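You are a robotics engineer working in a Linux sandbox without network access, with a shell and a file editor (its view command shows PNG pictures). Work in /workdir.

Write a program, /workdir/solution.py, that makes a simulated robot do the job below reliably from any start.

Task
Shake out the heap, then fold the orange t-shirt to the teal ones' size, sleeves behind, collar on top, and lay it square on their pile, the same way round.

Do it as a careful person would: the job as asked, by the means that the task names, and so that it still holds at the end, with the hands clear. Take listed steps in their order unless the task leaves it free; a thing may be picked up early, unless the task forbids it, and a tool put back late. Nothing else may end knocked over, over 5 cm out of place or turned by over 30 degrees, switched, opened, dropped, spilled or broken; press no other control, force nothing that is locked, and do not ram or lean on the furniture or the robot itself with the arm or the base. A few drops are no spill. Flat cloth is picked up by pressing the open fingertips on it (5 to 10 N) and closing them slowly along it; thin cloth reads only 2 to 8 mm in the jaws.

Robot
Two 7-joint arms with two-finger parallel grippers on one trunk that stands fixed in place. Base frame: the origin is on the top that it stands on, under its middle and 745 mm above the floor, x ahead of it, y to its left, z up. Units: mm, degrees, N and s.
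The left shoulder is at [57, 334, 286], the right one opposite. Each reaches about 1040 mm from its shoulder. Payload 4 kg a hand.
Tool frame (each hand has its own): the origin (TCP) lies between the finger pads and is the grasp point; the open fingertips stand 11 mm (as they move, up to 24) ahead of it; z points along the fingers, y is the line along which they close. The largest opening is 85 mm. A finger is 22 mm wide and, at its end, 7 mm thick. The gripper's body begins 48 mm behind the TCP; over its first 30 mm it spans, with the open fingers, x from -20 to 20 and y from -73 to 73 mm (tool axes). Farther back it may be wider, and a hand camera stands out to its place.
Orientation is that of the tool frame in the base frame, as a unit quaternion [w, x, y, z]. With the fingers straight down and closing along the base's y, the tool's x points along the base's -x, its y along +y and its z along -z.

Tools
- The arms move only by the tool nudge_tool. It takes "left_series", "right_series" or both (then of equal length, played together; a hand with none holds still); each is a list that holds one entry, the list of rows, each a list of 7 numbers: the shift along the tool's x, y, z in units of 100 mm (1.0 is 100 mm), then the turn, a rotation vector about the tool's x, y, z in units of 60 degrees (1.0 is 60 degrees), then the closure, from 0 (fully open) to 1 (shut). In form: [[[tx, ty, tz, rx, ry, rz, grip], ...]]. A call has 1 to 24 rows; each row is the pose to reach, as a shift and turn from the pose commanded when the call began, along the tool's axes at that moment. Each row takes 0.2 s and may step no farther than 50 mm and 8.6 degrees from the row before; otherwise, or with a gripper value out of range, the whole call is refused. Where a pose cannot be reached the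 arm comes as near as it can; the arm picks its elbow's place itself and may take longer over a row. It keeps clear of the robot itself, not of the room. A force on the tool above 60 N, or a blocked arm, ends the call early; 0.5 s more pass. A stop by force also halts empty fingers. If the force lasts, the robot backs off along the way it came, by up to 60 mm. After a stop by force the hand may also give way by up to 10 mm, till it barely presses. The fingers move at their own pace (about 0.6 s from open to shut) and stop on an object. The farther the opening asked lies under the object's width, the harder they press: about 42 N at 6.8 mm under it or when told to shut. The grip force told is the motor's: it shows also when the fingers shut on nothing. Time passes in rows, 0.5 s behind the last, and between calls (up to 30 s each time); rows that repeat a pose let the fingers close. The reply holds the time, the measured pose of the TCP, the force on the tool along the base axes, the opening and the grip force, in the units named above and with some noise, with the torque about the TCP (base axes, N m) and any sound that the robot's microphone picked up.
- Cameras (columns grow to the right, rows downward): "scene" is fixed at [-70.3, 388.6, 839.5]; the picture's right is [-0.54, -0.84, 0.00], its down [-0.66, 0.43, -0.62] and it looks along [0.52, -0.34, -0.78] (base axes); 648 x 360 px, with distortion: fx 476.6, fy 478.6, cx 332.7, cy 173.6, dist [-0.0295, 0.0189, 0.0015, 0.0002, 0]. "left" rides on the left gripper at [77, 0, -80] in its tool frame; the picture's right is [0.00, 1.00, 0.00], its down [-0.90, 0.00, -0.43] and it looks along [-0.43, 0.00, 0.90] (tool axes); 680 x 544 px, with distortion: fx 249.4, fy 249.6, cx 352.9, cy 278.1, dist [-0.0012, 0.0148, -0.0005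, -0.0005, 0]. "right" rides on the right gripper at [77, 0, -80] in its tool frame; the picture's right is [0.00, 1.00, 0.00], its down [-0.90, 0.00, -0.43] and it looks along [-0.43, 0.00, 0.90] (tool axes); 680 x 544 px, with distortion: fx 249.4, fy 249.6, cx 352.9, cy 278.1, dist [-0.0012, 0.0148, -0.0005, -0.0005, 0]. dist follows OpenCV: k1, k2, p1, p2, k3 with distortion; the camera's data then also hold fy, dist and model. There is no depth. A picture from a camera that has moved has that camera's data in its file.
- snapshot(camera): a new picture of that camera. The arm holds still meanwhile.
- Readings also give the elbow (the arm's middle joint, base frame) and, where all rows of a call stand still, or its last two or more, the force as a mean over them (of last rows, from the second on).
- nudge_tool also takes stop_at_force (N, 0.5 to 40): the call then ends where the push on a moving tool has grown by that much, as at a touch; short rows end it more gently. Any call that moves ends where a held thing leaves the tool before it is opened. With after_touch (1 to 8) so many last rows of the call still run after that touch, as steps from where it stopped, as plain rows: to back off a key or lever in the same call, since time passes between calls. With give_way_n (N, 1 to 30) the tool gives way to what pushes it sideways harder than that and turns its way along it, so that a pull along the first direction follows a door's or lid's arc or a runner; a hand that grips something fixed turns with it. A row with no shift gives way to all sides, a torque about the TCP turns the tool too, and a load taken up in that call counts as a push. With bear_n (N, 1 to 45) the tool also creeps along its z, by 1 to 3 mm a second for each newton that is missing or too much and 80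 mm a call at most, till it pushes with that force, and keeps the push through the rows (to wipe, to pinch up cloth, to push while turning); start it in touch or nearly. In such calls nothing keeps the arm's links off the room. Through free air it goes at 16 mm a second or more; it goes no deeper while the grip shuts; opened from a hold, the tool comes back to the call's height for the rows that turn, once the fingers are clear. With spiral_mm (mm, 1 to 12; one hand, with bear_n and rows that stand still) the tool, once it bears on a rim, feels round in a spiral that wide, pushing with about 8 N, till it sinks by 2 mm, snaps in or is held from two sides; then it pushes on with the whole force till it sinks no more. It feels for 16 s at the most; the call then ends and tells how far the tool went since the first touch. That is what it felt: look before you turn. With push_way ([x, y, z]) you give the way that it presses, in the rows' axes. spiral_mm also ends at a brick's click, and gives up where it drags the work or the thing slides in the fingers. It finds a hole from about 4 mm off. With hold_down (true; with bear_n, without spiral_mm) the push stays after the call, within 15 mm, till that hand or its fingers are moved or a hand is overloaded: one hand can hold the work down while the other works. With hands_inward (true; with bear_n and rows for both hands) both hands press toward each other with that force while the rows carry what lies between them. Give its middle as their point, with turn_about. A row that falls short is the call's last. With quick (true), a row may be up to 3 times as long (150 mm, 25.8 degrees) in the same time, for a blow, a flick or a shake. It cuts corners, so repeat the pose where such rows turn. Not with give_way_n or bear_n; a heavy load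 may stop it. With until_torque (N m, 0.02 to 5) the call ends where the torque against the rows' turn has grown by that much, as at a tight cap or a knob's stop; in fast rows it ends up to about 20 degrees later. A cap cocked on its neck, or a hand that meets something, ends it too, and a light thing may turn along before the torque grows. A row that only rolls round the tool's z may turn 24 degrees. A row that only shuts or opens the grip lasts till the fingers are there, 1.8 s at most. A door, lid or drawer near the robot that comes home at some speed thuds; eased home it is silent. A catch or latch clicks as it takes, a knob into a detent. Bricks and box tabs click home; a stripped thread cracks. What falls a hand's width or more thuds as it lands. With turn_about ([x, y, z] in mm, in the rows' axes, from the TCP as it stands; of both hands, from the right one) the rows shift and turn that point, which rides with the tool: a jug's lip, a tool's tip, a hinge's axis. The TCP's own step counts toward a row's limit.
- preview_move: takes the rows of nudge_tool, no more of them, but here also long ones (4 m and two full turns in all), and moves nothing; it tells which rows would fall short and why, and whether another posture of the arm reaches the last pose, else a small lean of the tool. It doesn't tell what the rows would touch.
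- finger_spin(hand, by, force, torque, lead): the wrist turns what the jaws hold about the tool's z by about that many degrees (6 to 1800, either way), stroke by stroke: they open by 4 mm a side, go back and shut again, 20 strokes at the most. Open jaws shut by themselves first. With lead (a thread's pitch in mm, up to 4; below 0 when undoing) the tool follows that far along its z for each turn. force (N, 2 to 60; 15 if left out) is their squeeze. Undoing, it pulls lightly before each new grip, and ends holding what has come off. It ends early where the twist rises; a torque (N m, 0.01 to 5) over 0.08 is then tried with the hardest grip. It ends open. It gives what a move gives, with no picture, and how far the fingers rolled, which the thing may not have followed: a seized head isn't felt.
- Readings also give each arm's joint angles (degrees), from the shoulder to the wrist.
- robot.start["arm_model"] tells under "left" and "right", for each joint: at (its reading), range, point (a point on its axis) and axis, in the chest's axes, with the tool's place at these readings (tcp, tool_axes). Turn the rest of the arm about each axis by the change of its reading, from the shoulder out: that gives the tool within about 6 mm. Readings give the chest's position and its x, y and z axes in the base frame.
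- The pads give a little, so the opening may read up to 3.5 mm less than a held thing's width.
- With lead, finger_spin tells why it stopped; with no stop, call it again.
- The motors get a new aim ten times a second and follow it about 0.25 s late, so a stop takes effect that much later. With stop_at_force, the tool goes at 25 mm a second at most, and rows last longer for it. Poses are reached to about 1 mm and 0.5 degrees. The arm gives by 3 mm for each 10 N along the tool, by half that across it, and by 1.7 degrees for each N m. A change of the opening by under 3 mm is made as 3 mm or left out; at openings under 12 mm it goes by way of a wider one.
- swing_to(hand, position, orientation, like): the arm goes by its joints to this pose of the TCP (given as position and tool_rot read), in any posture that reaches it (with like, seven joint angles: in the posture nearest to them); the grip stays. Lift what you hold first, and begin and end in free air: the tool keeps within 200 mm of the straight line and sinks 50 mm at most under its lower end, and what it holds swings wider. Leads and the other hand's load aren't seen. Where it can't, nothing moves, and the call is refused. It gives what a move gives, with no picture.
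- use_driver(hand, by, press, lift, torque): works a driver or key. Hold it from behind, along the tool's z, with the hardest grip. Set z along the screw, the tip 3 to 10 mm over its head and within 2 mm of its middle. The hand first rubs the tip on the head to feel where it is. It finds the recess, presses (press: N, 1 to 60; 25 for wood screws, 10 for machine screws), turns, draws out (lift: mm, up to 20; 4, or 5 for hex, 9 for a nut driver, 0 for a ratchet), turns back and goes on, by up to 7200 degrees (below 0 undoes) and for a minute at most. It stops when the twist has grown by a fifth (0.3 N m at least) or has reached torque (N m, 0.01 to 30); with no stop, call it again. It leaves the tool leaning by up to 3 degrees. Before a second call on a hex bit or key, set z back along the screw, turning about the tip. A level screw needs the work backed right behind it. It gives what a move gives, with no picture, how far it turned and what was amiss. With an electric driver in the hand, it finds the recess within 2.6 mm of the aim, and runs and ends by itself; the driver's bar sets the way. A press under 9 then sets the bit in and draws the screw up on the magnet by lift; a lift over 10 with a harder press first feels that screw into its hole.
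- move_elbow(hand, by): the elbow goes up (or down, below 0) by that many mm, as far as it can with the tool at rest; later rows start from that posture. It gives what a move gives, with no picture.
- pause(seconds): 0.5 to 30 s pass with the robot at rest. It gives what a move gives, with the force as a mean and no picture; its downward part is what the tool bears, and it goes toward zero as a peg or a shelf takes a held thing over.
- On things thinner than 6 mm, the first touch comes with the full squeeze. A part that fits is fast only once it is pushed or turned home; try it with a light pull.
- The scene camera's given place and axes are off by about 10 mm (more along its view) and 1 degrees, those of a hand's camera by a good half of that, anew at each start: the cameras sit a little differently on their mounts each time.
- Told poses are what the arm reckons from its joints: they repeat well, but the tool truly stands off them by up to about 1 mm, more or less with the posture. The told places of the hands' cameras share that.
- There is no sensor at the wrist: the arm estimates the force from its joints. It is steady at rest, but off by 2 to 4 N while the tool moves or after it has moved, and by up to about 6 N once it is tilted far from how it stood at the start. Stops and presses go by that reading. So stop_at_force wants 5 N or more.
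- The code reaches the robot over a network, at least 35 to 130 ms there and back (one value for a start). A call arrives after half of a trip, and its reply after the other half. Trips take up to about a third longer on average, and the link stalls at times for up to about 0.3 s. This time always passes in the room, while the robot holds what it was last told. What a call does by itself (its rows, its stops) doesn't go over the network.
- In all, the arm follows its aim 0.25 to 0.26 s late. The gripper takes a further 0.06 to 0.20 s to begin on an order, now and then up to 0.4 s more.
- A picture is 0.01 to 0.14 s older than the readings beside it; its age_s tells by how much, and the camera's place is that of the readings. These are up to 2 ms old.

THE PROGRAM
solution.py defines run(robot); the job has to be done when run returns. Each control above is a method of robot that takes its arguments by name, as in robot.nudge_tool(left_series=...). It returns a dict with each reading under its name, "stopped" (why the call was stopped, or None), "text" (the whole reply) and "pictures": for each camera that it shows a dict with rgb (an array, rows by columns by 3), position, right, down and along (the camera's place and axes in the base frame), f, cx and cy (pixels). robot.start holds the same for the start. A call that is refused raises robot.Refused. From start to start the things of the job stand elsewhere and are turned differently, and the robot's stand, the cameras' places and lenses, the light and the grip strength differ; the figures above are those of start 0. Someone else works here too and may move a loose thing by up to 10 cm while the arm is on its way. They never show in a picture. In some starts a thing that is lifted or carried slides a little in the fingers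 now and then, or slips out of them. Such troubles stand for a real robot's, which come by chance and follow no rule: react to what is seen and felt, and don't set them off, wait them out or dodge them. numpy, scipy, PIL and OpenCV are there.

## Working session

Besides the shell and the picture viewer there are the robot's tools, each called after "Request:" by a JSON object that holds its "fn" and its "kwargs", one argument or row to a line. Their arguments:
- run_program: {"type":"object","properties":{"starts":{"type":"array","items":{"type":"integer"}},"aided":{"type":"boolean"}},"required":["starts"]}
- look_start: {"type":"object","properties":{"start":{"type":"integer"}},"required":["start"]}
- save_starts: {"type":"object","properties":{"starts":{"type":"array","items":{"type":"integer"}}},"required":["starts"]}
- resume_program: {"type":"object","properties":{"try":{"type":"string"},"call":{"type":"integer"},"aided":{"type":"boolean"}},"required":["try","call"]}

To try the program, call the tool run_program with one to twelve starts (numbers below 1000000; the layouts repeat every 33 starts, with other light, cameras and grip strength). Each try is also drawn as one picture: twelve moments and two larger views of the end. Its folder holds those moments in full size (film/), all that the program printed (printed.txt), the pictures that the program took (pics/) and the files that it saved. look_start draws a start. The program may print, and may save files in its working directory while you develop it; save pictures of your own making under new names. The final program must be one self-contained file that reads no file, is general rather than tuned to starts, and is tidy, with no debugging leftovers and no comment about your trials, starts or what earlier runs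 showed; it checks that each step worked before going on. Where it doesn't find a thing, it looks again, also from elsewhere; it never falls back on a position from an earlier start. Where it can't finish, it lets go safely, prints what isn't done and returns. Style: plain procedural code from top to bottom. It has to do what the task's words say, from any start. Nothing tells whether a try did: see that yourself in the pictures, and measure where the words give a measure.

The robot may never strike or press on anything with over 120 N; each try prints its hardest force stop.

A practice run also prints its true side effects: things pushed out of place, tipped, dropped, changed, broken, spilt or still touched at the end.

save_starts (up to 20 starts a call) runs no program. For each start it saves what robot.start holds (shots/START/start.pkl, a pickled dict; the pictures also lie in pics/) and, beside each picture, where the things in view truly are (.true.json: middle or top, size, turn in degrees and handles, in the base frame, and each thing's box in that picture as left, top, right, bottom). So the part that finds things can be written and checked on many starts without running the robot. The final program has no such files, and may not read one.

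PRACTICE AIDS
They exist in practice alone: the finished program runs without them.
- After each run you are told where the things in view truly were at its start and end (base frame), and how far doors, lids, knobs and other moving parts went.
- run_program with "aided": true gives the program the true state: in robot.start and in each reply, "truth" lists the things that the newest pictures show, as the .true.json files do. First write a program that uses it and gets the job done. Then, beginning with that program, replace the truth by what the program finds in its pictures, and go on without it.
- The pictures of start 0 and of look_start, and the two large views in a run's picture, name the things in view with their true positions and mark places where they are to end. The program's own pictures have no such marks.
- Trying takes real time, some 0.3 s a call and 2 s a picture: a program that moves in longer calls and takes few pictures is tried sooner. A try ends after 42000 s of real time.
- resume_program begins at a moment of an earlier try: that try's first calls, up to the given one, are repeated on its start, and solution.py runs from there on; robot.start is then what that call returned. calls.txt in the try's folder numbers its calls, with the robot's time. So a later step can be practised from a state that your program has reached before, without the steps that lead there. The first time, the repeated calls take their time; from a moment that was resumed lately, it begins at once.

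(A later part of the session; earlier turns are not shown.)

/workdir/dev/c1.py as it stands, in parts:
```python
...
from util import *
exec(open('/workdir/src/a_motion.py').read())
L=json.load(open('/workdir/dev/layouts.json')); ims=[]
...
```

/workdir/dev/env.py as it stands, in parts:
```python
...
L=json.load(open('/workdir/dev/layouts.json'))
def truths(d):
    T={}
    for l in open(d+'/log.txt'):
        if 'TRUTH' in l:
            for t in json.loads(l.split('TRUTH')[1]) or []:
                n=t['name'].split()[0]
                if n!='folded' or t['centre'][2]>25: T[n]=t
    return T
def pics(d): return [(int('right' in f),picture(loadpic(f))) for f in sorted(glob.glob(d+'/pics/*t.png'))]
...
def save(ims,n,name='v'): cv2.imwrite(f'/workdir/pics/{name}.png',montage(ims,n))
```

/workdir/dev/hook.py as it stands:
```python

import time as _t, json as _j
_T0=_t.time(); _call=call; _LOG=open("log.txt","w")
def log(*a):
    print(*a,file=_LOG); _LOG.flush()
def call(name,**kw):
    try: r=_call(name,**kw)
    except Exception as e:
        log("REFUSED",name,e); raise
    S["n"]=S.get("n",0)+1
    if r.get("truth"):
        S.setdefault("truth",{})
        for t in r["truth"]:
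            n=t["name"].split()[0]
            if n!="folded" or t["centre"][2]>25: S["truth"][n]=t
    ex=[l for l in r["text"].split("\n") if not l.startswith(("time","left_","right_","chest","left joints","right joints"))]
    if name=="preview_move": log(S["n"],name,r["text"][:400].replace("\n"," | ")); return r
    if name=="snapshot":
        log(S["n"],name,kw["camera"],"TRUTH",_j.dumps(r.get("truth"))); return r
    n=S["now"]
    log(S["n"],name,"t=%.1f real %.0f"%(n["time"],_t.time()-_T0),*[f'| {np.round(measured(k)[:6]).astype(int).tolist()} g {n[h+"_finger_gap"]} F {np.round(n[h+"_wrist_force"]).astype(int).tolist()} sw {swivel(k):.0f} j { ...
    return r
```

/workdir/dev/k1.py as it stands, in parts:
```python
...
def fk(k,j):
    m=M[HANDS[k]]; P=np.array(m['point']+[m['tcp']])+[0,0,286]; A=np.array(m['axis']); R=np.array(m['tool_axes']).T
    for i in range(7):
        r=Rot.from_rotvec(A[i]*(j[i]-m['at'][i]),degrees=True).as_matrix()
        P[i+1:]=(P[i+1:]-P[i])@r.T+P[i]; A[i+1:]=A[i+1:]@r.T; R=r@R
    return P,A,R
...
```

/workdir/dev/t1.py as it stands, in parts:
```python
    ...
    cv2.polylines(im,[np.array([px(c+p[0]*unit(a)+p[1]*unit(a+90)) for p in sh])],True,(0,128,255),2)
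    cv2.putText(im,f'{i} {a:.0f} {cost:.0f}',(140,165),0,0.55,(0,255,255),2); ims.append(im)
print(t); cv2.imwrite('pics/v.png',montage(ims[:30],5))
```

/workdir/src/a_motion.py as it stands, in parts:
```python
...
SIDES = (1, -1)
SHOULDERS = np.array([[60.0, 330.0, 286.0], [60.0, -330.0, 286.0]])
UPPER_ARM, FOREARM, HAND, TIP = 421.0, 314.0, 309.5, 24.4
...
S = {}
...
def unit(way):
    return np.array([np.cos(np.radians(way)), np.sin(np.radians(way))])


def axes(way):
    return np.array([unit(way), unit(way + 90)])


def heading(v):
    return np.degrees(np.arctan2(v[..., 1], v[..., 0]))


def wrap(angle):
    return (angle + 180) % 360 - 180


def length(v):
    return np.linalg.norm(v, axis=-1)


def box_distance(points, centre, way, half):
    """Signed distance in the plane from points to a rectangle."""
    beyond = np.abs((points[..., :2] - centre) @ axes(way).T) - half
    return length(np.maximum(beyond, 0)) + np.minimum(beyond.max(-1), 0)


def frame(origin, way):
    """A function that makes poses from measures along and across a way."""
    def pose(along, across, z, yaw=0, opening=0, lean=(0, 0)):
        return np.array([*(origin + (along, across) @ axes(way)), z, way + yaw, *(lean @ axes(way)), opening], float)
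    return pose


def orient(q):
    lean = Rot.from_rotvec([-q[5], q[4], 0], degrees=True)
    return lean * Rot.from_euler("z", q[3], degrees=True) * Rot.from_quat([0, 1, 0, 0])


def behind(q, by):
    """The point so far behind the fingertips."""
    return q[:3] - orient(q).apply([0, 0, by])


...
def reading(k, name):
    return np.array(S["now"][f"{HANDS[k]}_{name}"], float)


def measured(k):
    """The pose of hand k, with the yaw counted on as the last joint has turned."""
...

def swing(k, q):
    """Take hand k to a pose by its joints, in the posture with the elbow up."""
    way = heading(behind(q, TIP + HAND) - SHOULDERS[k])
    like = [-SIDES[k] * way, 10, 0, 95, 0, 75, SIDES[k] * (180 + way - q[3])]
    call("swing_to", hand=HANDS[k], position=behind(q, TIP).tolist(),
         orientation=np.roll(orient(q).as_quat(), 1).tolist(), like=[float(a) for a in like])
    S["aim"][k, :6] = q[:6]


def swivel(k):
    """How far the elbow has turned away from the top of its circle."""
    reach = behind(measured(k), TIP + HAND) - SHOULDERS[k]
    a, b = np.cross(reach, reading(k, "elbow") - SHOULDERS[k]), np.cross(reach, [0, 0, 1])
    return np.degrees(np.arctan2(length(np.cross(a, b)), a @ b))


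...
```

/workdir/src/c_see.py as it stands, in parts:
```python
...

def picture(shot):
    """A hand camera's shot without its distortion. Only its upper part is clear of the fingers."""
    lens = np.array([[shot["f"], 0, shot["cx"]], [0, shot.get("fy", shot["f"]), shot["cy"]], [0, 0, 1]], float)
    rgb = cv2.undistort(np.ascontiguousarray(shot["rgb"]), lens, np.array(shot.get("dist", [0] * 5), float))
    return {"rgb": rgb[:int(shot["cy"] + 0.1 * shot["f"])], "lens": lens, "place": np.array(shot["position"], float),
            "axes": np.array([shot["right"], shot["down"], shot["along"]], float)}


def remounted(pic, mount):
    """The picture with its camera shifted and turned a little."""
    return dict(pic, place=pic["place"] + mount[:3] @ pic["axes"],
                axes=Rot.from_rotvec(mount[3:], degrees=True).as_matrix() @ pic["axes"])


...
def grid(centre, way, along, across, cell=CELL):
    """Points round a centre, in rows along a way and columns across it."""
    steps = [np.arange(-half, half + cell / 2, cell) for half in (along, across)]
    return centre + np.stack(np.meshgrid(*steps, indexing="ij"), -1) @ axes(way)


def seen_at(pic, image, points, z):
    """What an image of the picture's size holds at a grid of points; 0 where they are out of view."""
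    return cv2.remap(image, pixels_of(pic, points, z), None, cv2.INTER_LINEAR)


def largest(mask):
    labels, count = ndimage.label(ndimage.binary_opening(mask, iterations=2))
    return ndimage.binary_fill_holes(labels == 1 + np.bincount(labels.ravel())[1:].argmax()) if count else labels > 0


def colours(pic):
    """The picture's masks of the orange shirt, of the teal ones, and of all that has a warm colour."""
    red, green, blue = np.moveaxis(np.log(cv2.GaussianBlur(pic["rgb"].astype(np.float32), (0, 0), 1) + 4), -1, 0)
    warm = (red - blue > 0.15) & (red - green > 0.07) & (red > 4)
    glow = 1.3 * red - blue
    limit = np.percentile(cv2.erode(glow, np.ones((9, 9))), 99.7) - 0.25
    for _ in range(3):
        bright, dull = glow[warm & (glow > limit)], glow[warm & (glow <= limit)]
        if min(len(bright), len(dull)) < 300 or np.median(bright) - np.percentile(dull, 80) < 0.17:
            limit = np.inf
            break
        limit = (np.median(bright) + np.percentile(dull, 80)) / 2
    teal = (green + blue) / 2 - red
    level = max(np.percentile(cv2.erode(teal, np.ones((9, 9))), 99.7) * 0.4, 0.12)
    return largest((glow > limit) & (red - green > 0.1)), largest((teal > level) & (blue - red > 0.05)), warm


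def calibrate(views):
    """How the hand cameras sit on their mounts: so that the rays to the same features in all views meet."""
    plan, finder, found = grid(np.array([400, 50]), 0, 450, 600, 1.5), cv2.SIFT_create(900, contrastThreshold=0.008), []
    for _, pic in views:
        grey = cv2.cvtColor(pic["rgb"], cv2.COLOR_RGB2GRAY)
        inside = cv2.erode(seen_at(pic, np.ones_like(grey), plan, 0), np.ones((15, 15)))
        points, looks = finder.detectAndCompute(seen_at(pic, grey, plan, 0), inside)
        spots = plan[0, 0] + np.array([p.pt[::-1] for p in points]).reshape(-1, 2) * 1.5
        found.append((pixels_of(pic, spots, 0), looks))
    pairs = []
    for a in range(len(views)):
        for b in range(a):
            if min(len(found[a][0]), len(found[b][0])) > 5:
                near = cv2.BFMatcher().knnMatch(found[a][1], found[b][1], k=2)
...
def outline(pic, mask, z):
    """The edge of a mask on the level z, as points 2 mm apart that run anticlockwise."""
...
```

View /workdir/pics/v.png

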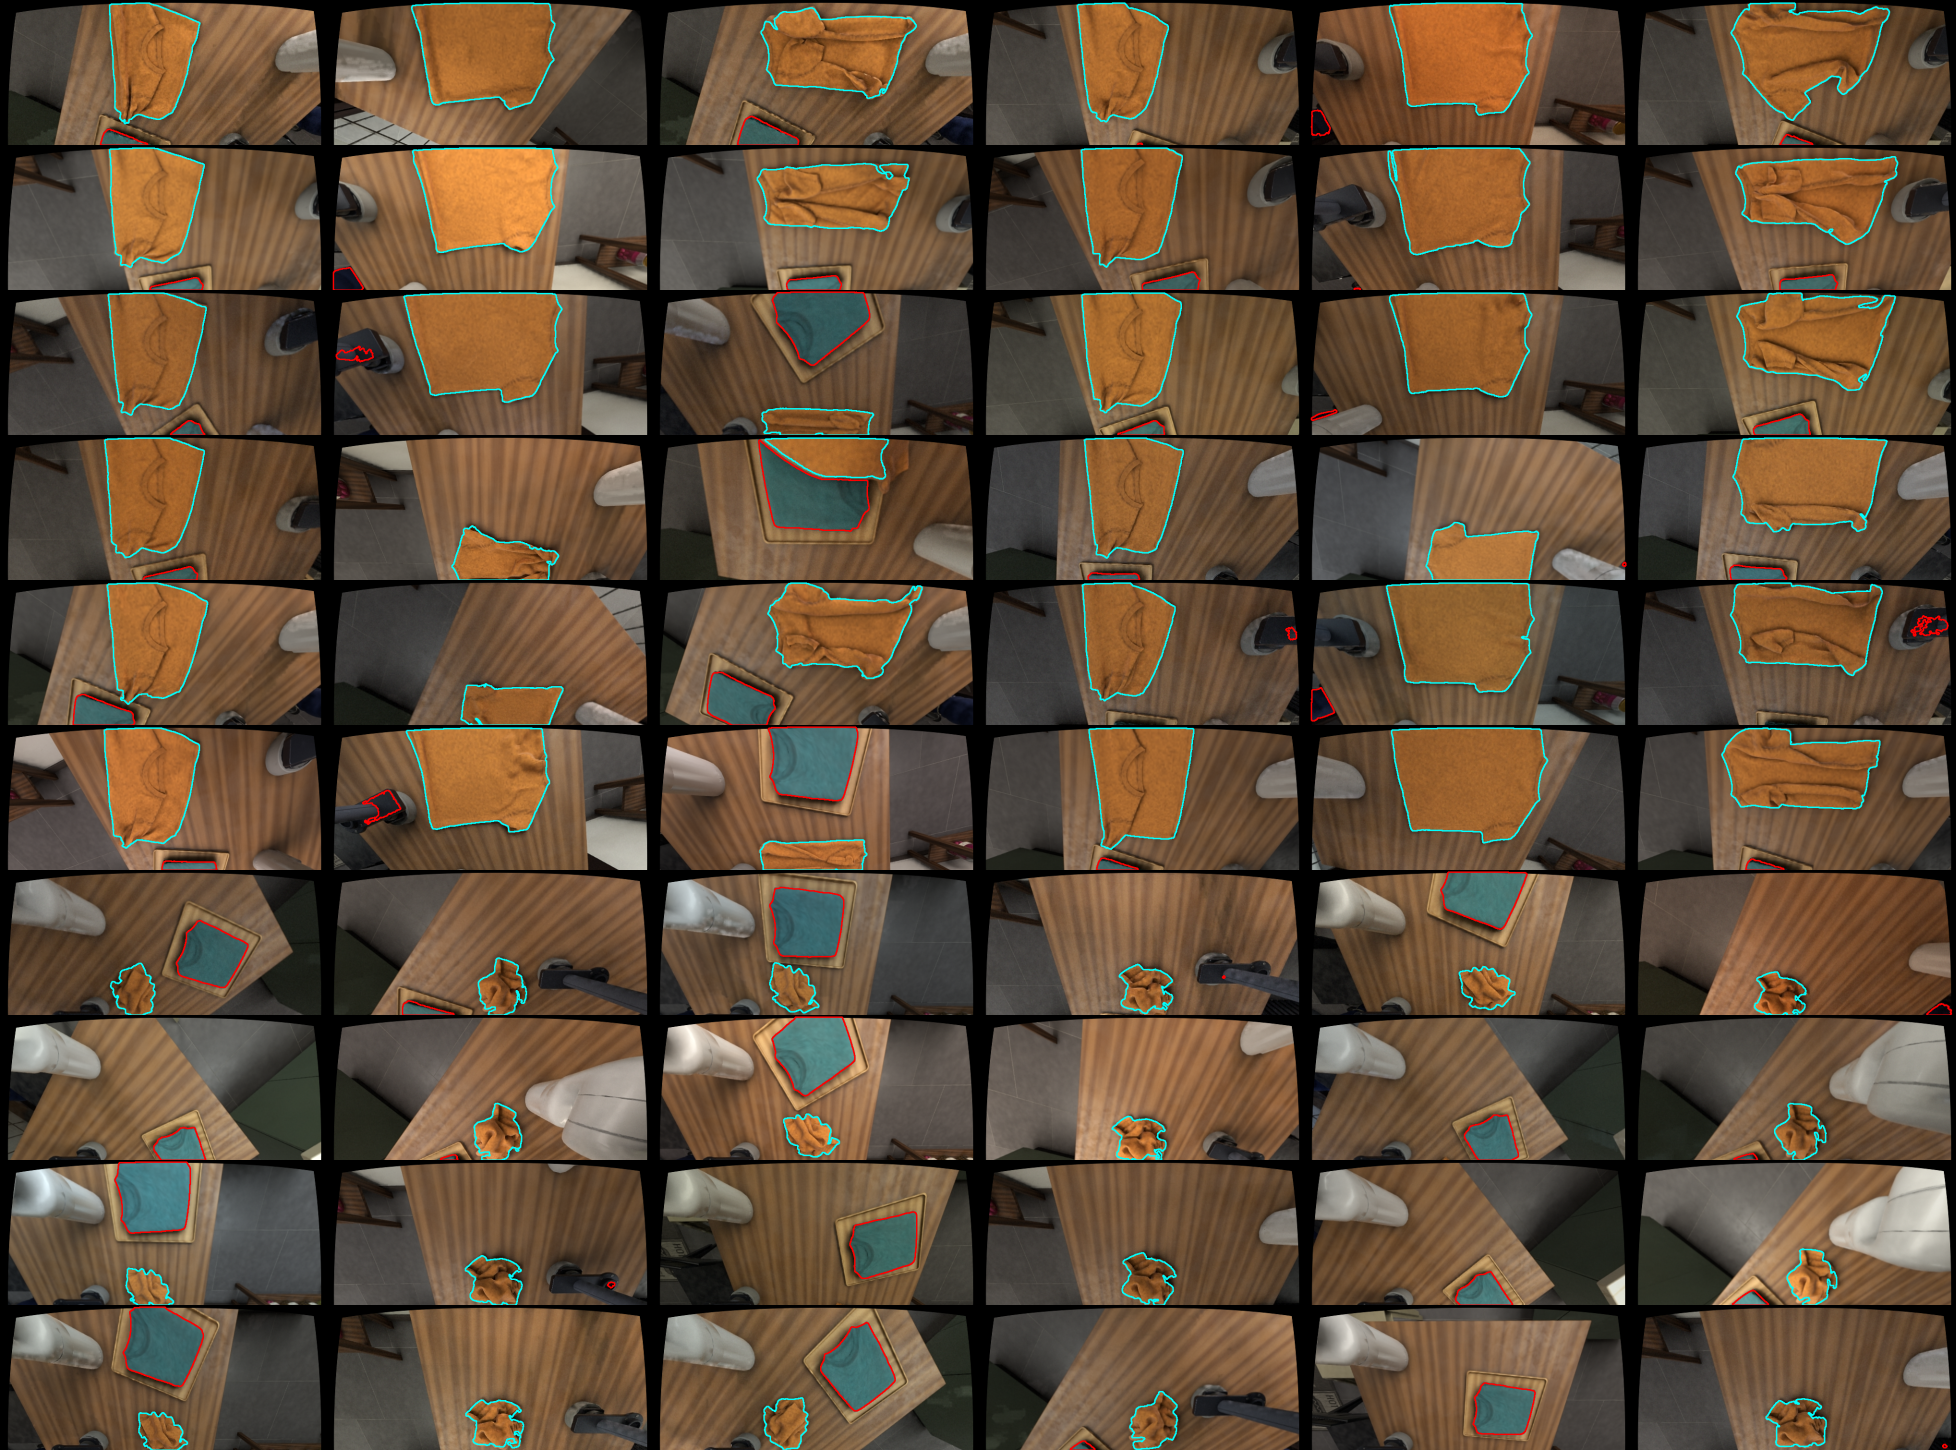

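```bash
cd /workdir; python3 - <<'E'
s=open('src/c_see.py').read()
s=s.replace("""    labels, count = ndimage.label(ndimage.binary_opening(mask, iterations=2))
""","""    labels, count = ndimage.label(cv2.morphologyEx(
        ndimage.binary_opening(mask, iterations=2).astype(np.uint8), cv2.MORPH_CLOSE, cv2.getStructuringElement(cv2.MORPH_ELLIPSE, (7, 7))))
""")
s=s.replace("""    teal = (green + blue) / 2 - red
    level = max(np.percentile(cv2.erode(teal, np.ones((9, 9))), 99.7) * 0.4, 0.12)
    return largest((glow > limit) & (red - green > 0.1)), largest((teal > level) & (blue - red > 0.05)), warm
""","""    teal = (np.minimum(green, blue) - red > 0.16) & (green > 3.85)
    return largest((glow > limit) & (red - green > 0.1)), largest(teal), warm
""")
s+='''
def find_table(pics):
    """The outward ways of the table's four edges and their distances, as far as the pictures show its top."""
    plan = grid(np.zeros(2), 0, 1100, 1100, 5)
    votes = 0
    for pic in pics:
        _, teal, warm = colours(pic)
        votes = votes + seen_at(pic, np.where(teal | warm, 1.5, -1).astype(np.float32) * pic["rgb"].any(-1), plan, 0)
    votes, fits = np.sign(votes) - np.float32(0.03), []
    for way in range(-60, 30):
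        at = ((grid(np.zeros(2), way, 1000, 1000, 5) + 1100) / 5).astype(np.float32)
        score = cv2.remap(votes, at[..., 1], at[..., 0], cv2.INTER_LINEAR)
        spans = [(170, 260), (170, 260)]
        for axis in (0, 1, 0, 1):
            sums = np.moveaxis(score, axis, 0)[:, slice(*spans[1 - axis])].sum(1).cumsum()
            spans[axis] = sums[:200].argmin(), 200 + sums[200:].argmax()
        (back, front), (right, left) = (np.array(spans) - 200) * 5.0
        fits.append((np.diff(sums[list(spans[1])])[0], way + 90.0 * np.arange(4), np.array([front, left, -back, -right])))
    return max(fits, key=lambda fit: fit[0])[1:]


def rectangle(edge):
    """The centre, way and half sizes of the smallest rectangle round some points, with its way along its length."""
    centre, size, way = cv2.minAreaRect(edge.astype(np.float32))
    return np.array(centre), way + 90 * (size[0] < size[1]), np.sort(size)[::-1] / 2


def find_pile(pic, others):
    """The pile's top shirt, from a picture taken above it; its way runs from the collar to the fold."""
    teal = colours(pic)[1]
    shades = [cv2.GaussianBlur(p["rgb"][..., 1].astype(np.float32), (0, 0), 0.8) * colours(p)[1] for p in [pic] + others]
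    plan = grid(outline(pic, teal, 0).mean(0), 0, 200, 200)

    def agreement(z):
        top, total = seen_at(pic, shades[0], plan, z), 0
        for other, shade in zip(others, shades[1:]):
            shown = seen_at(other, other["rgb"].any(-1).astype(np.uint8), plan, z) > 0
            a, b = top[shown], seen_at(other, shade, plan, z)[shown]
            total += a @ b / (length(a) * length(b) + 1) * np.count_nonzero(shade)
        return total

    top = max(np.arange(10.0, 150, 2), key=agreement)
    edge = outline(pic, teal, top)
    centre, way, half = rectangle(edge)
    ends = (edge - centre) @ unit(way)
    hollow = -box_distance(edge, centre, way, half)
    if hollow[ends > 0.6 * half[0]].mean() > hollow[ends < -0.6 * half[0]].mean():
        way += 180
    return {"centre": centre, "way": wrap(way), "half": half, "top": top, "edge": (edge - centre) @ axes(way).T}

'''
open('src/c_see.py','w').write(s)
E
cat > dev/c4.py <<'E'
exec(open('/workdir/dev/env.py').read())
for d in sorted(glob.glob('/workdir/runs/010_*')):
    V=pics(d); T=truths(d)['folded']; m=calibrate(V[:8]); P=[remounted(p,m[k]) for k,p in V]; o=L[d.split('start')[1]]
    t=time.time(); w,e=find_table(P[:8]); t1=time.time()
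    def full(p):
        teal=colours(p)[1]; return teal.sum()>3000 and not (teal[:12].any() or teal[-4:].any())
    i=min([i for i in range(len(P)) if full(P[i])],key=lambda i:length(P[i]['place'][:2]-T['centre'][:2]))
    t2=time.time(); pl=find_pile(P[i],P[:i]+P[i+1:])
    print(d[-2:],w[0],e,o['front'],o['left'],'| off %.0f'%length(P[i]['place'][:2]-T['centre'][:2]),np.round((pl['centre']-T['centre'][:2])@axes(pl['way']).T),round(pl['way']+90-T['yaw'],1),np.round(pl['half']*2),pl['top'],'%.1f %.1f'%(t1-t,time.time()-t2))
E
python3 dev/c4.py | sed 's/  */ /g'
```

```text
t0 -45.0 [390. 720. 410. 370.] 390.0 725.0 | off 87 [1. 0.] -0.2 [215. 180.] 38.0 0.6 4.7
10 0.0 [540. 620. 265. 480.] 550.0 635.0 | off 78 [ 4. -1.] 0.0 [219. 181.] 40.0 0.7 4.2
13 29.0 [750. 435. 330. 850.] 655.0 620.0 | off 129 [2. 4.] -0.2 [214. 193.] 32.0 0.8 5.5
15 -46.0 [545. 525. 265. 565.] 570.0 555.0 | off 112 [ 2. -0.] 0.3 [220. 182.] 32.0 0.8 4.7
18 0.0 [1000. 895. 260. 480.] 545.0 620.0 | off 144 [ 1. -1.] -0.3 [214. 177.] 34.0 0.7 4.5
t2 -44.0 [495. 565. 300. 505.] 490.0 615.0 | off 72 [ 4. -1.] -0.1 [219. 182.] 26.0 0.6 4.5
20 1.0 [490. 610. 315. 480.] 500.0 640.0 | off 156 [ 5. -1.] 0.1 [220. 179.] 36.0 0.6 4.2
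21 -1.0 [740. 480. 60. 620.] 760.0 480.0 | off 157 [-0. 1.] 1.3 [217. 179.] 38.0 0.7 4.1
22 -45.0 [440. 520. 360. 555.] 445.0 525.0 | off 83 [ 3. -2.] -0.1 [222. 182.] 30.0 0.6 4.2
27 0.0 [540. 570. 255. 525.] 560.0 560.0 | off 133 [ 6. -1.] -0.6 [219. 179.] 32.0 0.6 4.4
32 -44.0 [395. 720. 400. 380.] 390.0 740.0 | off 81 [ 3. -0.] 0.2 [217. 178.] 38.0 0.6 4.8
t8 -1.0 [695. 430. 110. 675.] 690.0 430.0 | off 76 [1. 2.] 0.1 [214. 183.] 44.0 0.6 4.2
```

```bash
cd /workdir; python3 - <<'E'
import re
s=open('src/c_see.py').read()
a=s.index('def picture(shot)'); b=s.index('def remounted')
c=s.index('def largest'); d=s.index('def calibrate')
s=s[:a]+'''def largest(mask):
    mask = ndimage.binary_opening(mask, iterations=2).astype(np.uint8)
    labels, count = ndimage.label(cv2.morphologyEx(mask, cv2.MORPH_CLOSE, cv2.getStructuringElement(cv2.MORPH_ELLIPSE, (7, 7))))
    return ndimage.binary_fill_holes(labels == 1 + np.bincount(labels.ravel())[1:].argmax()) if count else labels > 0


def colours(rgb):
    """Masks of the orange shirt, of the teal ones, and of all that is at least as warm in colour as wood."""
    red, green, blue = np.moveaxis(np.log(cv2.GaussianBlur(rgb.astype(np.float32), (0, 0), 1) + 4), -1, 0)
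    warm = (red - blue > 0.15) & (red - green > 0.07) & (red > 4)
    glow = 1.3 * red - blue
    limit = np.percentile(cv2.erode(glow, np.ones((9, 9))), 99.7) - 0.25
    for _ in range(3):
        bright, dull = glow[warm & (glow > limit)], glow[warm & (glow <= limit)]
        if min(len(bright), len(dull)) < 300 or np.median(bright) - np.percentile(dull, 80) < 0.17:
            limit = np.inf
            break
        limit = (np.median(bright) + np.percentile(dull, 80)) / 2
    return {"orange": largest((glow > limit) & (red - green > 0.1)),
            "teal": largest((np.minimum(green, blue) - red > 0.12) & (green > 3.7)),
            "warm": warm & (red - blue > 0.5 * np.percentile((red - blue)[glow <= limit], 88))}


def picture(shot):
    """A hand camera's shot without its distortion, cut off above the fingers."""
    lens = np.array([[shot["f"], 0, shot["cx"]], [0, shot.get("fy", shot["f"]), shot["cy"]], [0, 0, 1]], float)
    rgb = cv2.undistort(np.maximum(shot["rgb"], 1), lens, np.array(shot.get("dist", [0] * 5), float))
    rgb = rgb[:int(shot["cy"] + 0.1 * shot["f"])]
    return {"rgb": rgb, "shown": ndimage.binary_erosion(rgb.any(-1), iterations=3), **colours(rgb), "lens": lens,
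            "place": np.array(shot["position"], float), "axes": np.array([shot[a] for a in ("right", "down", "along")], float)}


'''+s[b:c]+s[d:]
s=s.replace("seen_at(pic, np.ones_like(grey), plan, 0)","seen_at(pic, pic[\"shown\"].astype(np.uint8), plan, 0)")
s=s.replace('''    votes = 0
    for pic in pics:
        _, teal, warm = colours(pic)
        votes = votes + seen_at(pic, np.where(teal | warm, 1.5, -1).astype(np.float32) * pic["rgb"].any(-1), plan, 0)
''','''    votes = sum(seen_at(p, np.float32(np.where(p["teal"] | p["warm"], 1.5, -1) * p["shown"]), plan, 0) for p in pics)
''')
a=s.index('    teal = colours(pic)[1]'); b=s.index('    centre, way, half = rectangle(edge)')
s=s[:a]+'''    plan = grid(outline(pic, pic["teal"], 0).mean(0), 0, 160, 160)
    greys = [(p, p["rgb"][..., 1].astype(np.float32)) for p in [pic] + others]
    marks = [(p, (cv2.GaussianBlur(g, (0, 0), 1) - cv2.GaussianBlur(g, (0, 0), 2.5))
              * ndimage.binary_erosion(p["teal"], iterations=5)) for p, g in greys]

    def agreement(z):
        first, *rest = [seen_at(p, np.clip(mark, -3, 3), plan, z) for p, mark in marks]
        return (first * sum(rest)).sum()

    top = max(np.arange(10.0, 150), key=agreement)
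    edge = outline(pic, pic["teal"], top - 6)
'''+s[b:]
open('src/c_see.py','w').write(s)
E
sed -i 's/teal=colours(p)\[1\]/teal=p["teal"]/' dev/c4.py; python3 dev/c4.py | sed 's/  */ /g'
```

```text
t0 -45.0 [390. 715. 405. 365.] 390.0 725.0 | off 87 [2. 0.] -0.6 [220. 184.] 36.0 0.3 1.5
10 0.0 [540. 620. 265. 475.] 550.0 635.0 | off 78 [4. 1.] 0.5 [222. 183.] 42.0 0.3 1.5
13 0.0 [635. 615. 155. 475.] 655.0 620.0 | off 128 [2. 4.] 0.2 [216. 194.] 36.0 0.3 1.5
15 -45.0 [540. 520. 265. 555.] 570.0 555.0 | off 112 [3. 0.] 0.5 [220. 182.] 39.0 0.4 1.6
18 -1.0 [535. 620. 255. 470.] 545.0 620.0 | off 144 [ 1. -0.] 0.2 [217. 178.] 37.0 0.3 1.6
t2 -45.0 [490. 565. 300. 465.] 490.0 615.0 | off 69 [ 4. -1.] -0.2 [220. 182.] 33.0 0.3 1.6
20 0.0 [485. 615. 310. 475.] 500.0 640.0 | off 156 [ 4. -0.] 0.3 [223. 183.] 37.0 0.3 1.6
21 0.0 [740. 470. 60. 625.] 760.0 480.0 | off 158 [1. 1.] 1.0 [220. 182.] 40.0 0.6 2.9
22 -45.0 [440. 515. 355. 510.] 445.0 525.0 | off 83 [ 3. -2.] -0.1 [222. 181.] 37.0 0.5 2.6
27 -1.0 [535. 570. 250. 515.] 560.0 560.0 | off 135 [ 5. -0.] -0.7 [222. 182.] 34.0 0.5 2.5
32 -45.0 [390. 720. 410. 375.] 390.0 740.0 | off 81 [ 4. -0.] -0.5 [218. 181.] 41.0 0.5 1.9
t8 0.0 [690. 420. 115. 675.] 690.0 430.0 | off 76 [3. 1.] -0.0 [219. 186.] 42.0 0.4 1.8
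```

```bash
cd /workdir; cat > src/b_plan.py <<'E'

# ---------------------------------------------------------------- planning

# Balls that cover a hand: place in the tool frame, share of the opening added to y, radius.
HAND_BALLS = np.array([
    [0, 4, 8, 0.5, 13], [0, -4, 8, -0.5, 13], [0, 12, -25, 0.5, 18], [0, -12, -25, -0.5, 18],
    [0, 38, -58, 0.21, 19], [0, -38, -58, -0.21, 19], [0, 0, -95, 0, 43], [-38, 0, -95, 0, 26],
    [85, 0, -92, 0, 20], [55, 28, -150, 0, 22], [55, -28, -150, 0, 22], [0, 0, -145, 0, 43],
    [0, 0, -200, 0, 43], [0, 0, -255, 0, 48], [0, 0, -HAND, 0, 60]])
RADII = np.r_[HAND_BALLS[:, 4], 46, 46, 48, 66, 52, 52, 52, 52].astype(np.float32)
# Balls that cover the arms' feet and the mast between them.
POSTS = np.array(
    [[60, s * 330, z, r] for s in SIDES for z, r in ((15, 50), (60, 50), (105, 50), (150, 52), (205, 58), (286, 68))]
    + [[0, 0, 30, 52], [45, 0, 115, 32], [0, 0, 110, 36]]
    + [[35 - 0.21 * z, 0, z, 26] for z in range(160, 800, 55)], np.float32)


def over(x):
    return np.maximum(x, 0) ** 2


def dot(a, b):
    return (a * b).sum(-1)


def distances(a, b):
    return np.sqrt(np.abs(dot(a, a)[..., None] + dot(b, b)[..., None, :] - 2 * a @ np.swapaxes(b, -1, -2)))


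def past_edges(points):
    """How far points lie beyond each of the table's edges."""
    return points[..., :2] @ unit(S["table"][0]) - S["table"][1]


def pile_distance(points):
    return box_distance(points, S["pile"]["centre"], S["pile"]["way"], S["pile"]["half"] + 4)


def arm(k, q):
    """For poses of hand k with the elbow up: the balls that cover the arm, its joint angles, and the tool's y."""
    lean = Rot.from_rotvec((q[..., [5, 4, 4]] * [-1, 1, 0]).reshape(-1, 3), degrees=True).as_matrix()
    lean = lean.reshape(*q.shape[:-1], 3, 3)
    c, s = unit(q[..., 3:4])
    x, y, z = -c * lean[..., 0] - s * lean[..., 1], c * lean[..., 1] - s * lean[..., 0], -lean[..., 2]
    hand = (q[..., :3] - TIP * z)[..., None, :] + HAND_BALLS[:, :4] @ np.stack([x, y, z, y * q[..., 6:]], -2)
    reach = hand[..., -1, :] - SHOULDERS[k]
    far, way = length(reach), heading(reach)
    spread = np.arccos(np.clip((UPPER_ARM ** 2 + far ** 2 - FOREARM ** 2) / (2 * UPPER_ARM * far), -1, 1))
    tilt = np.arctan2(length(reach[..., :2]), reach[..., 2]) - spread
    upper = UPPER_ARM * np.stack([*(np.sin(tilt) * unit(way)), np.cos(tilt)], -1)
    fore, left = (reach - upper) / FOREARM, np.stack([*unit(way + 90), 0 * way], -1)
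    links = [upper + fore * t for t in (235, 160, 85)] + [upper * t for t in (1, 0.8, 0.6, 0.4, 0.2)]
    roll = q[..., 3] - way
    roll = roll + wrap(np.degrees(np.arctan2(-dot(fore, y), -dot(fore, x))) - roll)
    bend = [np.degrees(np.arccos(np.clip(dot(fore, v), -1, 1))) for v in (upper / UPPER_ARM, z)]
    twist = np.degrees(np.arctan2(dot(z, left), dot(z, np.cross(left, fore))))
    joints = [-SIDES[k] * way, np.degrees(tilt), 0 * way, bend[0], SIDES[k] * twist, bend[1], SIDES[k] * (180 - roll)]
    return np.concatenate([hand, SHOULDERS[k] + np.stack(links, -2)], -2).astype(np.float32), joints, y


def arm_strain(k, q, margin):
    """An arm's balls, how badly it nears its limits and the things around, and how uneasy the posture is."""
    balls, joints, closing = arm(k, q)
    n = len(HAND_BALLS)
    far = length(balls[..., n - 1, :] - SHOULDERS[k])
    strain = over(255 + margin - far) + over(far - 712 + margin / 2)
    strain += 16 * over(joints[5] - 110 + margin / 3) + 4 * over(np.abs(joints[6]) - 155 + margin / 2)
    strain += over(RADII[:n, None] + POSTS[:, 3] + margin - distances(balls[..., :n, :], POSTS[:, :3])).max(-1).sum(-1)
    # The room is not surveyed, so the arms reach out past the table only toward the front and the left.
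    leeway = np.where(np.abs(wrap(S["table"][0] - 25)) < 85, 220, 15)
    strain += over((past_edges(balls) - leeway).max(-1) + RADII).sum(-1)
    body = balls[..., 2:9, :]
    strain += over(RADII[2:9] + 5 - body[..., 2]).sum(-1)
    if "pile" in S:
        strain += over(RADII[2:9] - np.maximum(pile_distance(body), body[..., 2] - S["pile"]["top"] - 8)).sum(-1)
    # An upright upper arm or a straight wrist sends the joints spinning; open fingers need to be level.
    unease = 0.15 * over(16 - joints[1]) + 0.3 * over(28 - joints[5]) + (closing[..., 2] * q[..., 6]) ** 2 * (q[..., 2] < 9)
    return balls, strain, unease


def crowding(a, b, margin):
    return over(RADII[:, None] + RADII + margin - distances(a, b)).max(-1).sum(-1)


def relax(q, wish, weight, margin, steps):
    """Bend paths (choice, frame, hand, pose) clear of trouble, near their wish; an endless weight pins a value."""
    free = np.isfinite(weight)
    weight = np.where(free, weight, 0)
    probes = np.vstack([np.zeros(7), np.eye(7)[:6] * 0.5])[:, None, None, :]
    smooth = np.array([0.002, 0.002, 0.002, 0.02, 0.03, 0.03, 0])
    size, last = free * np.array([8, 8, 8, 4, 3, 3, 0.0]), 0
    for i in range(steps + 1):
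        (a, strain_a, unease_a), (b, strain_b, unease_b) = (arm_strain(k, q[:, :, k] + probes, margin) for k in (0, 1))
        cost = np.stack([strain_a + unease_a + crowding(a, b[0], margin), strain_b + unease_b + crowding(a[0], b, margin)], -1)
        off = q - wish
        if i == steps:
            strain = (strain_a[0] + strain_b[0] + crowding(a[0], b[0], margin))[:, 1:].max(1)
            return q, 5 * strain + (weight * off ** 2).sum((1, 2, 3)) + (unease_a[0] + unease_b[0]).sum(1)
        slope = 2 * weight * off
        slope[..., :6] += np.moveaxis(cost[1:] - cost[0], 0, -1) * 2
        kink = 2 * smooth * np.diff(off, axis=1)
        slope[:, 1:] += kink
        slope[:, :-1] -= kink
        sign = np.sign(slope) * (np.abs(slope) > 0.02)
        size = size * np.where(sign * last < 0, 0.5, np.where(sign * last > 0, 1.15, 1))
        q, last = q - sign * size, sign * (sign * last >= 0)


def plan(path, margin, turns, lead):
    """Ways to follow a wished path of pairs of poses, best first, each with the order of the pair.

    The hands may lean and yaw. With lead, so many free frames lead to the path, either hand may take either
    part, and each may add one of the turns to its yaw. Without, the hands go on as they stand.
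    """
    wishes, orders, dislike = [], [], []
    for order in ([0, 1], [1, 0])[:2 if lead else 1]:
        for turn in [(a, b) for a in turns for b in turns]:
            wish = np.array(path)[:, order]
            wish[..., 3] += turn
            for k in (0, 1):
                rough = heading(wish[:, k, :3] - SHOULDERS[k]).mean() + 180 - wish[:, k, 3].mean()
                wish[:, k, 3] += 360 * np.round((rough if lead else S["aim"][k, 3] - wish[0, k, 3]) / 360)
            wishes.append(np.concatenate([np.linspace(S["aim"], wish[0], lead + 2)[:-1], wish]))
            orders.append(order)
            dislike.append(0.1 * np.abs(wish[0, :, 3] - S["aim"][:, 3]).max() + 1.5 * np.mod(turn, 180).sum())
    wish, dislike = np.array(wishes), np.array(dislike)
    weight = np.full(wish.shape[1:], np.inf)
    weight[1:, :, 3:6] = 0.02
    weight[1:lead + 1, :, :4] = 0.002, 0.002, np.inf, 0.005
    q, cost = relax(wish, wish, weight, margin, 8)
    best = np.argsort(cost + dislike)[:6]
    q, cost = relax(q[best], wish[best], weight, margin, 26)
    return [(q[i, 1:], orders[best[i]]) for i in np.argsort(cost + dislike[best])]


def find_room(cloth, weights, pinches, passes):
    """The origin and way at which cloth, places to pinch and places for the hands to pass fit best on the table."""
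    spots, best = grid(np.array([150, 0]), 0, 250, 300, 10).reshape(-1, 1, 2), (np.inf,)
    for way in np.arange(-85, 60, 5.0):
        c, p, h = (spots + np.array(points) @ axes(way) for points in (cloth, pinches, pinches + passes))
        near = pile_distance(c)
        cost = 0.5 * over(past_edges(c).max(-1) + 10) + 0.02 * over(np.minimum(70 - near, 70)) + 0.7 * over(np.minimum(22 - near, 60))
        pinch = 2 * over(past_edges(p).max(-1) + 35) + 0.02 * over(past_edges(p).max(-1) + 110) + 0.5 * over(np.minimum(55 - pile_distance(p), 60))
        hand = 0.003 * over(length(h[..., None, :] - SHOULDERS[:, :2]).max(-1) - 620)
        for post, closest, easy in (((20, 0), 90, 150), (SHOULDERS[0, :2], 112, 250), (SHOULDERS[1, :2], 112, 250)):
            cost += 2 * over(65 - length(c - post))
            hand += 4 * over(closest - length(h - post)) + 0.01 * over(easy - length(h - post))
        total = cost @ weights + pinch.sum(1) + hand.sum(1) + 0.04 * wrap(way - S["pile"]["way"] / 2) ** 2
        best = min(best, (total.min(), way, *spots[total.argmin(), 0]))
    return np.array(best[2:]), best[1]


def flat_room():
    """Where the middle of the hem is to lie, and the way from it to the collar."""
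    body = [(a, b) for a in np.linspace(0, 370, 8) for b in (-158, -80, 0, 80, 158)] + [(415, 55), (415, -55)] + [(0, b) for b in (-120, -40, 40, 120)]
    sleeves = [(a, s * 195) for a in (240, 330) for s in SIDES]
    pinches = [(a, s * b) for a, b in ((15, 148), (300, 175), (385, 75)) for s in SIDES]
    passes = [(a, s * 145) for a in range(60, 400, 45) for s in SIDES] + [(15, b) for b in (-90, -30, 30, 90)]
    return find_room(body + sleeves, np.r_[np.ones(len(body)), np.full(4, 0.2)], pinches, passes)

E
cat > dev/k2.py <<'E'
exec(open('/workdir/dev/env.py').read())
import k1
for k in (0,1):
    q=np.array([350,100*SIDES[k],100,130,10,20,0.]); j=np.array(arm(k,q)[1]); P,A,R=k1.fk(k,j)
    print(np.round(j),np.round(P[7]-behind(q,TIP)),np.round((orient(q)*Rot.from_matrix(R).inv()).as_rotvec(degrees=True)))
def setup(i):
    o=L[str(i)]; f,l=o['front']-10,o['left']-12
    S['table']=(o['a']+90.*np.arange(4),np.array([f,l,800-f,1090-l])); S['pile']=dict(centre=np.array(o['tray'])+[-1,-3],way=o['yaw']-89,half=np.array([111,92.]),top=40.)
    return o
sh=np.array([(-158,0),(-158,240),(-195,235),(-200,330),(-132,375),(-55,415),(55,415),(132,375),(200,330),(195,235),(158,240),(158,0)])[:,::-1]
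ims=[]
for i in sorted(L,key=lambda i:L[i]['a'])[:24]:
    o=setup(i); t=time.time(); c,a=flat_room(); t=time.time()-t
    im=np.zeros((190,300,3),np.uint8); u=unit(o['a']); v=unit(o['a']+90)
    px=lambda p:(int((o['left']+18-np.dot(p,v))/3.7),int((o['front']+50-np.dot(p,u))/3.7))
    cv2.rectangle(im,(8,16),(302,232),(50,80,120),-1)
    e=unit(o['yaw']); f=unit(o['yaw']+90)
    for k,col in((0,(100,170,200)),(30,(150,150,0))): cv2.fillPoly(im,[np.array([px(o['tray']+e*(125-k)*s+f*(145-k)*t) for s,t in [(1,1),(1,-1),(-1,-1),(-1,1)]])],col)
    for p in [(0,0),(60,330),(60,-330)]: cv2.circle(im,px(p),12,(255,255,255),-1)
    cv2.polylines(im,[np.array([px(p) for p in c+sh@axes(a)])],True,(0,128,255),2)
    cv2.putText(im,f'{i} {a:.0f}',(190,185),0,0.55,(0,255,255),2); ims.append(im)
print(t); save(ims,6)
E
python3 dev/k2.py
```

```text
[ 19.  26.  -0. 119. -33.  44.  57.] [-0. -1. -0.] [ 0. -0.  0.]
[ 45.  37.   0.  95.   8.  69. -99.] [-1.  1. -0.] [-0. -0.  0.]
2.5435280799865723
```

View /workdir/pics/v.png

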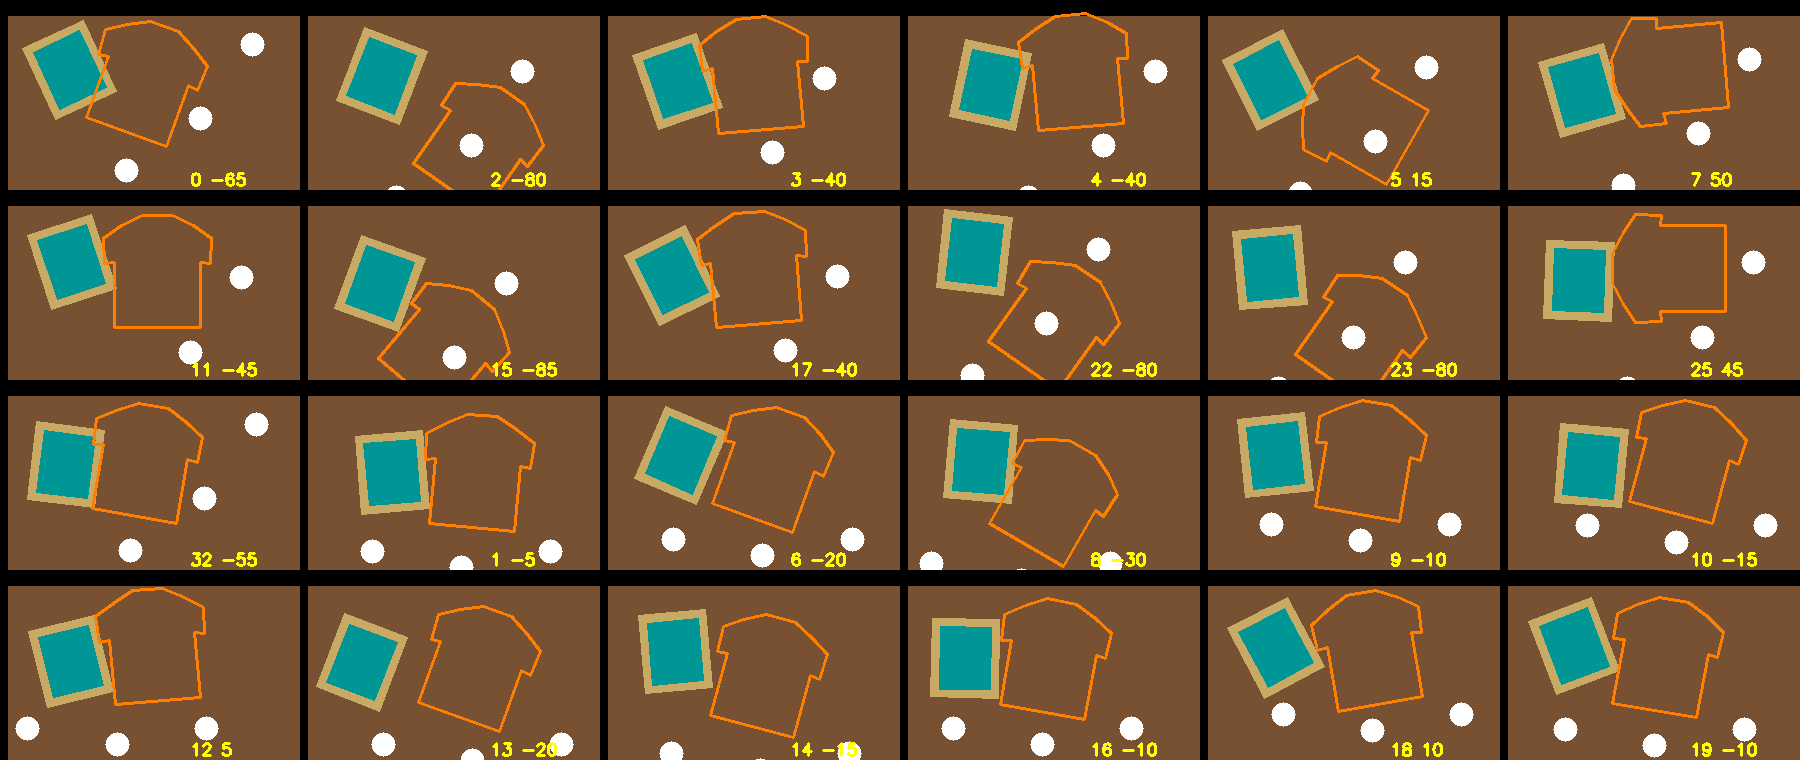

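```bash
cd /workdir
python3 - <<'E'
s=open('src/a_motion.py').read()
s=s[:s.index('def swing(k, q)')]
open('src/a_motion.py','w').write(s.rstrip()+'\n\n')
h=open('dev/hook.py').read()
if 'def swivel' not in h:
    h+='''def swivel(k):
    reach = behind(measured(k), TIP + HAND) - SHOULDERS[k]
    a, b = np.cross(reach, reading(k, "elbow") - SHOULDERS[k]), np.cross(reach, [0, 0, 1])
    return np.degrees(np.arctan2(length(np.cross(a, b)), a @ b))
'''
open('dev/hook.py','w').write(h)
s=open('src/b_plan.py').read()
s=s[:s.index('def find_room')]+'''def aside(k, busy):
    """A pose in which hand k waits, clear of the other hand's poses."""
    ways, now = np.arange(-90, 91, 10.0), S["aim"][k]
    roll = np.clip(now[3] - heading(now[:3] - SHOULDERS[k]), 60, 300)
    q = np.array([frame(SHOULDERS[k, :2], way)(430, 0, 380, roll, 85) for way in ways])
    balls, strain, _ = arm_strain(k, q, 40)
    strain += crowding(balls[:, None], arm(1 - k, np.array(busy))[0], 70).max(1)
    return q[np.argmin(strain + 0.1 * length(q[:, :2] - now[:2]))]


def find_room(cloth, weights, pinches, passes, piles):
    """Where cloth, places to pinch and places for the hands to pass fit best on the table.

    piles lists the centre, way and cost of the places that the pile may take. Gives origin, way and pile's place.
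    """
    spots, ways = grid(np.array([150, 0]), 0, 220, 300, 10).reshape(-1, 1, 2), np.arange(-80, 50, 5.0)
    cloth, pinches, passes = np.array(cloth), np.array(pinches), np.array(pinches + passes)
    body, costs = cloth[weights == 1], []
    for way in ways:
        c, p, h = (spots + points @ axes(way) for points in (cloth, pinches, passes))
        brink = past_edges(p).max(-1)
        cost = 0.5 * over(past_edges(c).max(-1) + 10) @ weights + (2 * over(brink + 35) + 0.01 * over(brink + 110)).sum(1)
        cost += 0.0005 * over(length(h[..., None, :] - SHOULDERS[:, :2]).max(-1) - 660).sum(1)
        middle = spots[:, 0] + (body.max(0) + body.min(0)) / 2 @ axes(way)
        for post, closest, easy in (((20, 0), 90, 150), (SHOULDERS[0, :2], 115, 250), (SHOULDERS[1, :2], 115, 250)):
            cost += 10 * over(62 - box_distance(middle, post, way, np.ptp(body, axis=0) / 2))
            cost += (4 * over(closest - length(h - post)) + 0.008 * over(easy - length(h - post))).sum(1)
        costs.append(cost + 0.04 * wrap(way - S["pile"]["way"] / 2) ** 2)
    costs, best = np.array(costs), (np.inf,)
    i, j = np.unravel_index(np.argsort(costs, None)[:3000], costs.shape)
    c, p = (spots[j] + points @ np.moveaxis(axes(ways[i]), 2, 0) for points in (cloth, pinches))
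    for n, (centre, way, price) in enumerate(piles):
        near, pinch = (box_distance(points, centre, way, S["pile"]["half"] + 4) for points in (c, p))
        cost = (0.03 * over(75 - near) + 0.7 * over(25 - near)) @ weights + 0.5 * over(60 - pinch).sum(1) + costs[i, j]
        best = min(best, (cost.min() + price, cost.argmin(), n))
    return spots[j[best[1]], 0], ways[i[best[1]]], piles[best[2]]


def pile_places(movable=False):
    """Where the pile stands, and the places on the table to which its tray may be slid."""
    pile = S["pile"]
    places = [(pile["centre"], pile["way"], 0)]
    square = pile["way"] + np.clip((S["table"][0][0] - pile["way"] + 45) % 90 - 45, -22, 22)
    for way in (pile["way"], square) if movable else ():
        for centre in grid(pile["centre"], S["table"][0][0], 160, 160, 20).reshape(-1, 2):
            shift, half = length(centre - pile["centre"]), pile["half"] + 36
            corners = centre + half * [(1, 1), (1, -1), (-1, 1), (-1, -1)] @ axes(way)
            if 30 < shift <= 170 and past_edges(corners).max() < -8 and box_distance(POSTS[:13], centre, way, half).min() > 100:
                places.append((centre, way, 500 + 3 * shift + 4 * abs(way - pile["way"])))
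    return places


def flat_room(movable=False):
    """Room for the flat shirt, from the middle of its hem toward its collar."""
    body = [(a, b) for a in np.linspace(0, 370, 8) for b in (-158, 0, 158)] + [(a, s * 70) for a in (0, 405) for s in SIDES]
    sleeves = [(a, s * 195) for a in (240, 330) for s in SIDES]
    pinches = [(a, s * b) for a, b in ((15, 148), (300, 180), (385, 75)) for s in SIDES]
    passes = [(a, s * 145) for a in range(60, 480, 45) for s in SIDES] + [(15, b) for b in (-90, -30, 30, 90)]
    return find_room(body + sleeves, np.r_[np.ones(len(body)), [0.2] * 4], pinches, passes, pile_places(movable))


def spread_room(span):
    """Room to lay out a shirt that hangs from hands so far apart, from the middle of its lower edge."""
    body = [(a, b) for a in (0, 60, 120, 200) for b in (-158, 0, 158)]
    passes = [(a, s * np.interp(a, (20, 160), (span, min(span, 370))) / 2) for a in range(-60, 250, 44) for s in SIDES]
    return find_room(body, np.repeat([1, 1, 0.5, 0.2], 3), [(15, 150), (15, -150)], passes, pile_places())

'''
open('src/b_plan.py','w').write(s)
s=open('dev/k2.py').read()
s=s[:s.index('import k1')]+s[s.index('def setup'):]
s=s.replace("c,a=flat_room(); t=time.time()-t","c,a,pl=flat_room(True); t=time.time()-t; sh0=length(pl[0]-S['pile']['centre']); o['tray']=pl[0]; o['yaw']=pl[1]+90; S['pile'].update(centre=pl[0],way=pl[1]); c2,a2,_=spread_room(440)")
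s=s.replace("    cv2.putText(im,f'{i} {a:.0f}',(190,185)","    cv2.polylines(im,[np.array([px(p) for p in c2+np.array([(0,158),(0,-158),(240,-185),(240,185)])@axes(a2)])],True,(0,255,0),1)\n    cv2.putText(im,f'{i} {a:.0f} {sh0:.0f}',(170,185)")
open('dev/k2.py','w').write(s)
E
python3 dev/k2.py
```

```text
2.623380661010742
```

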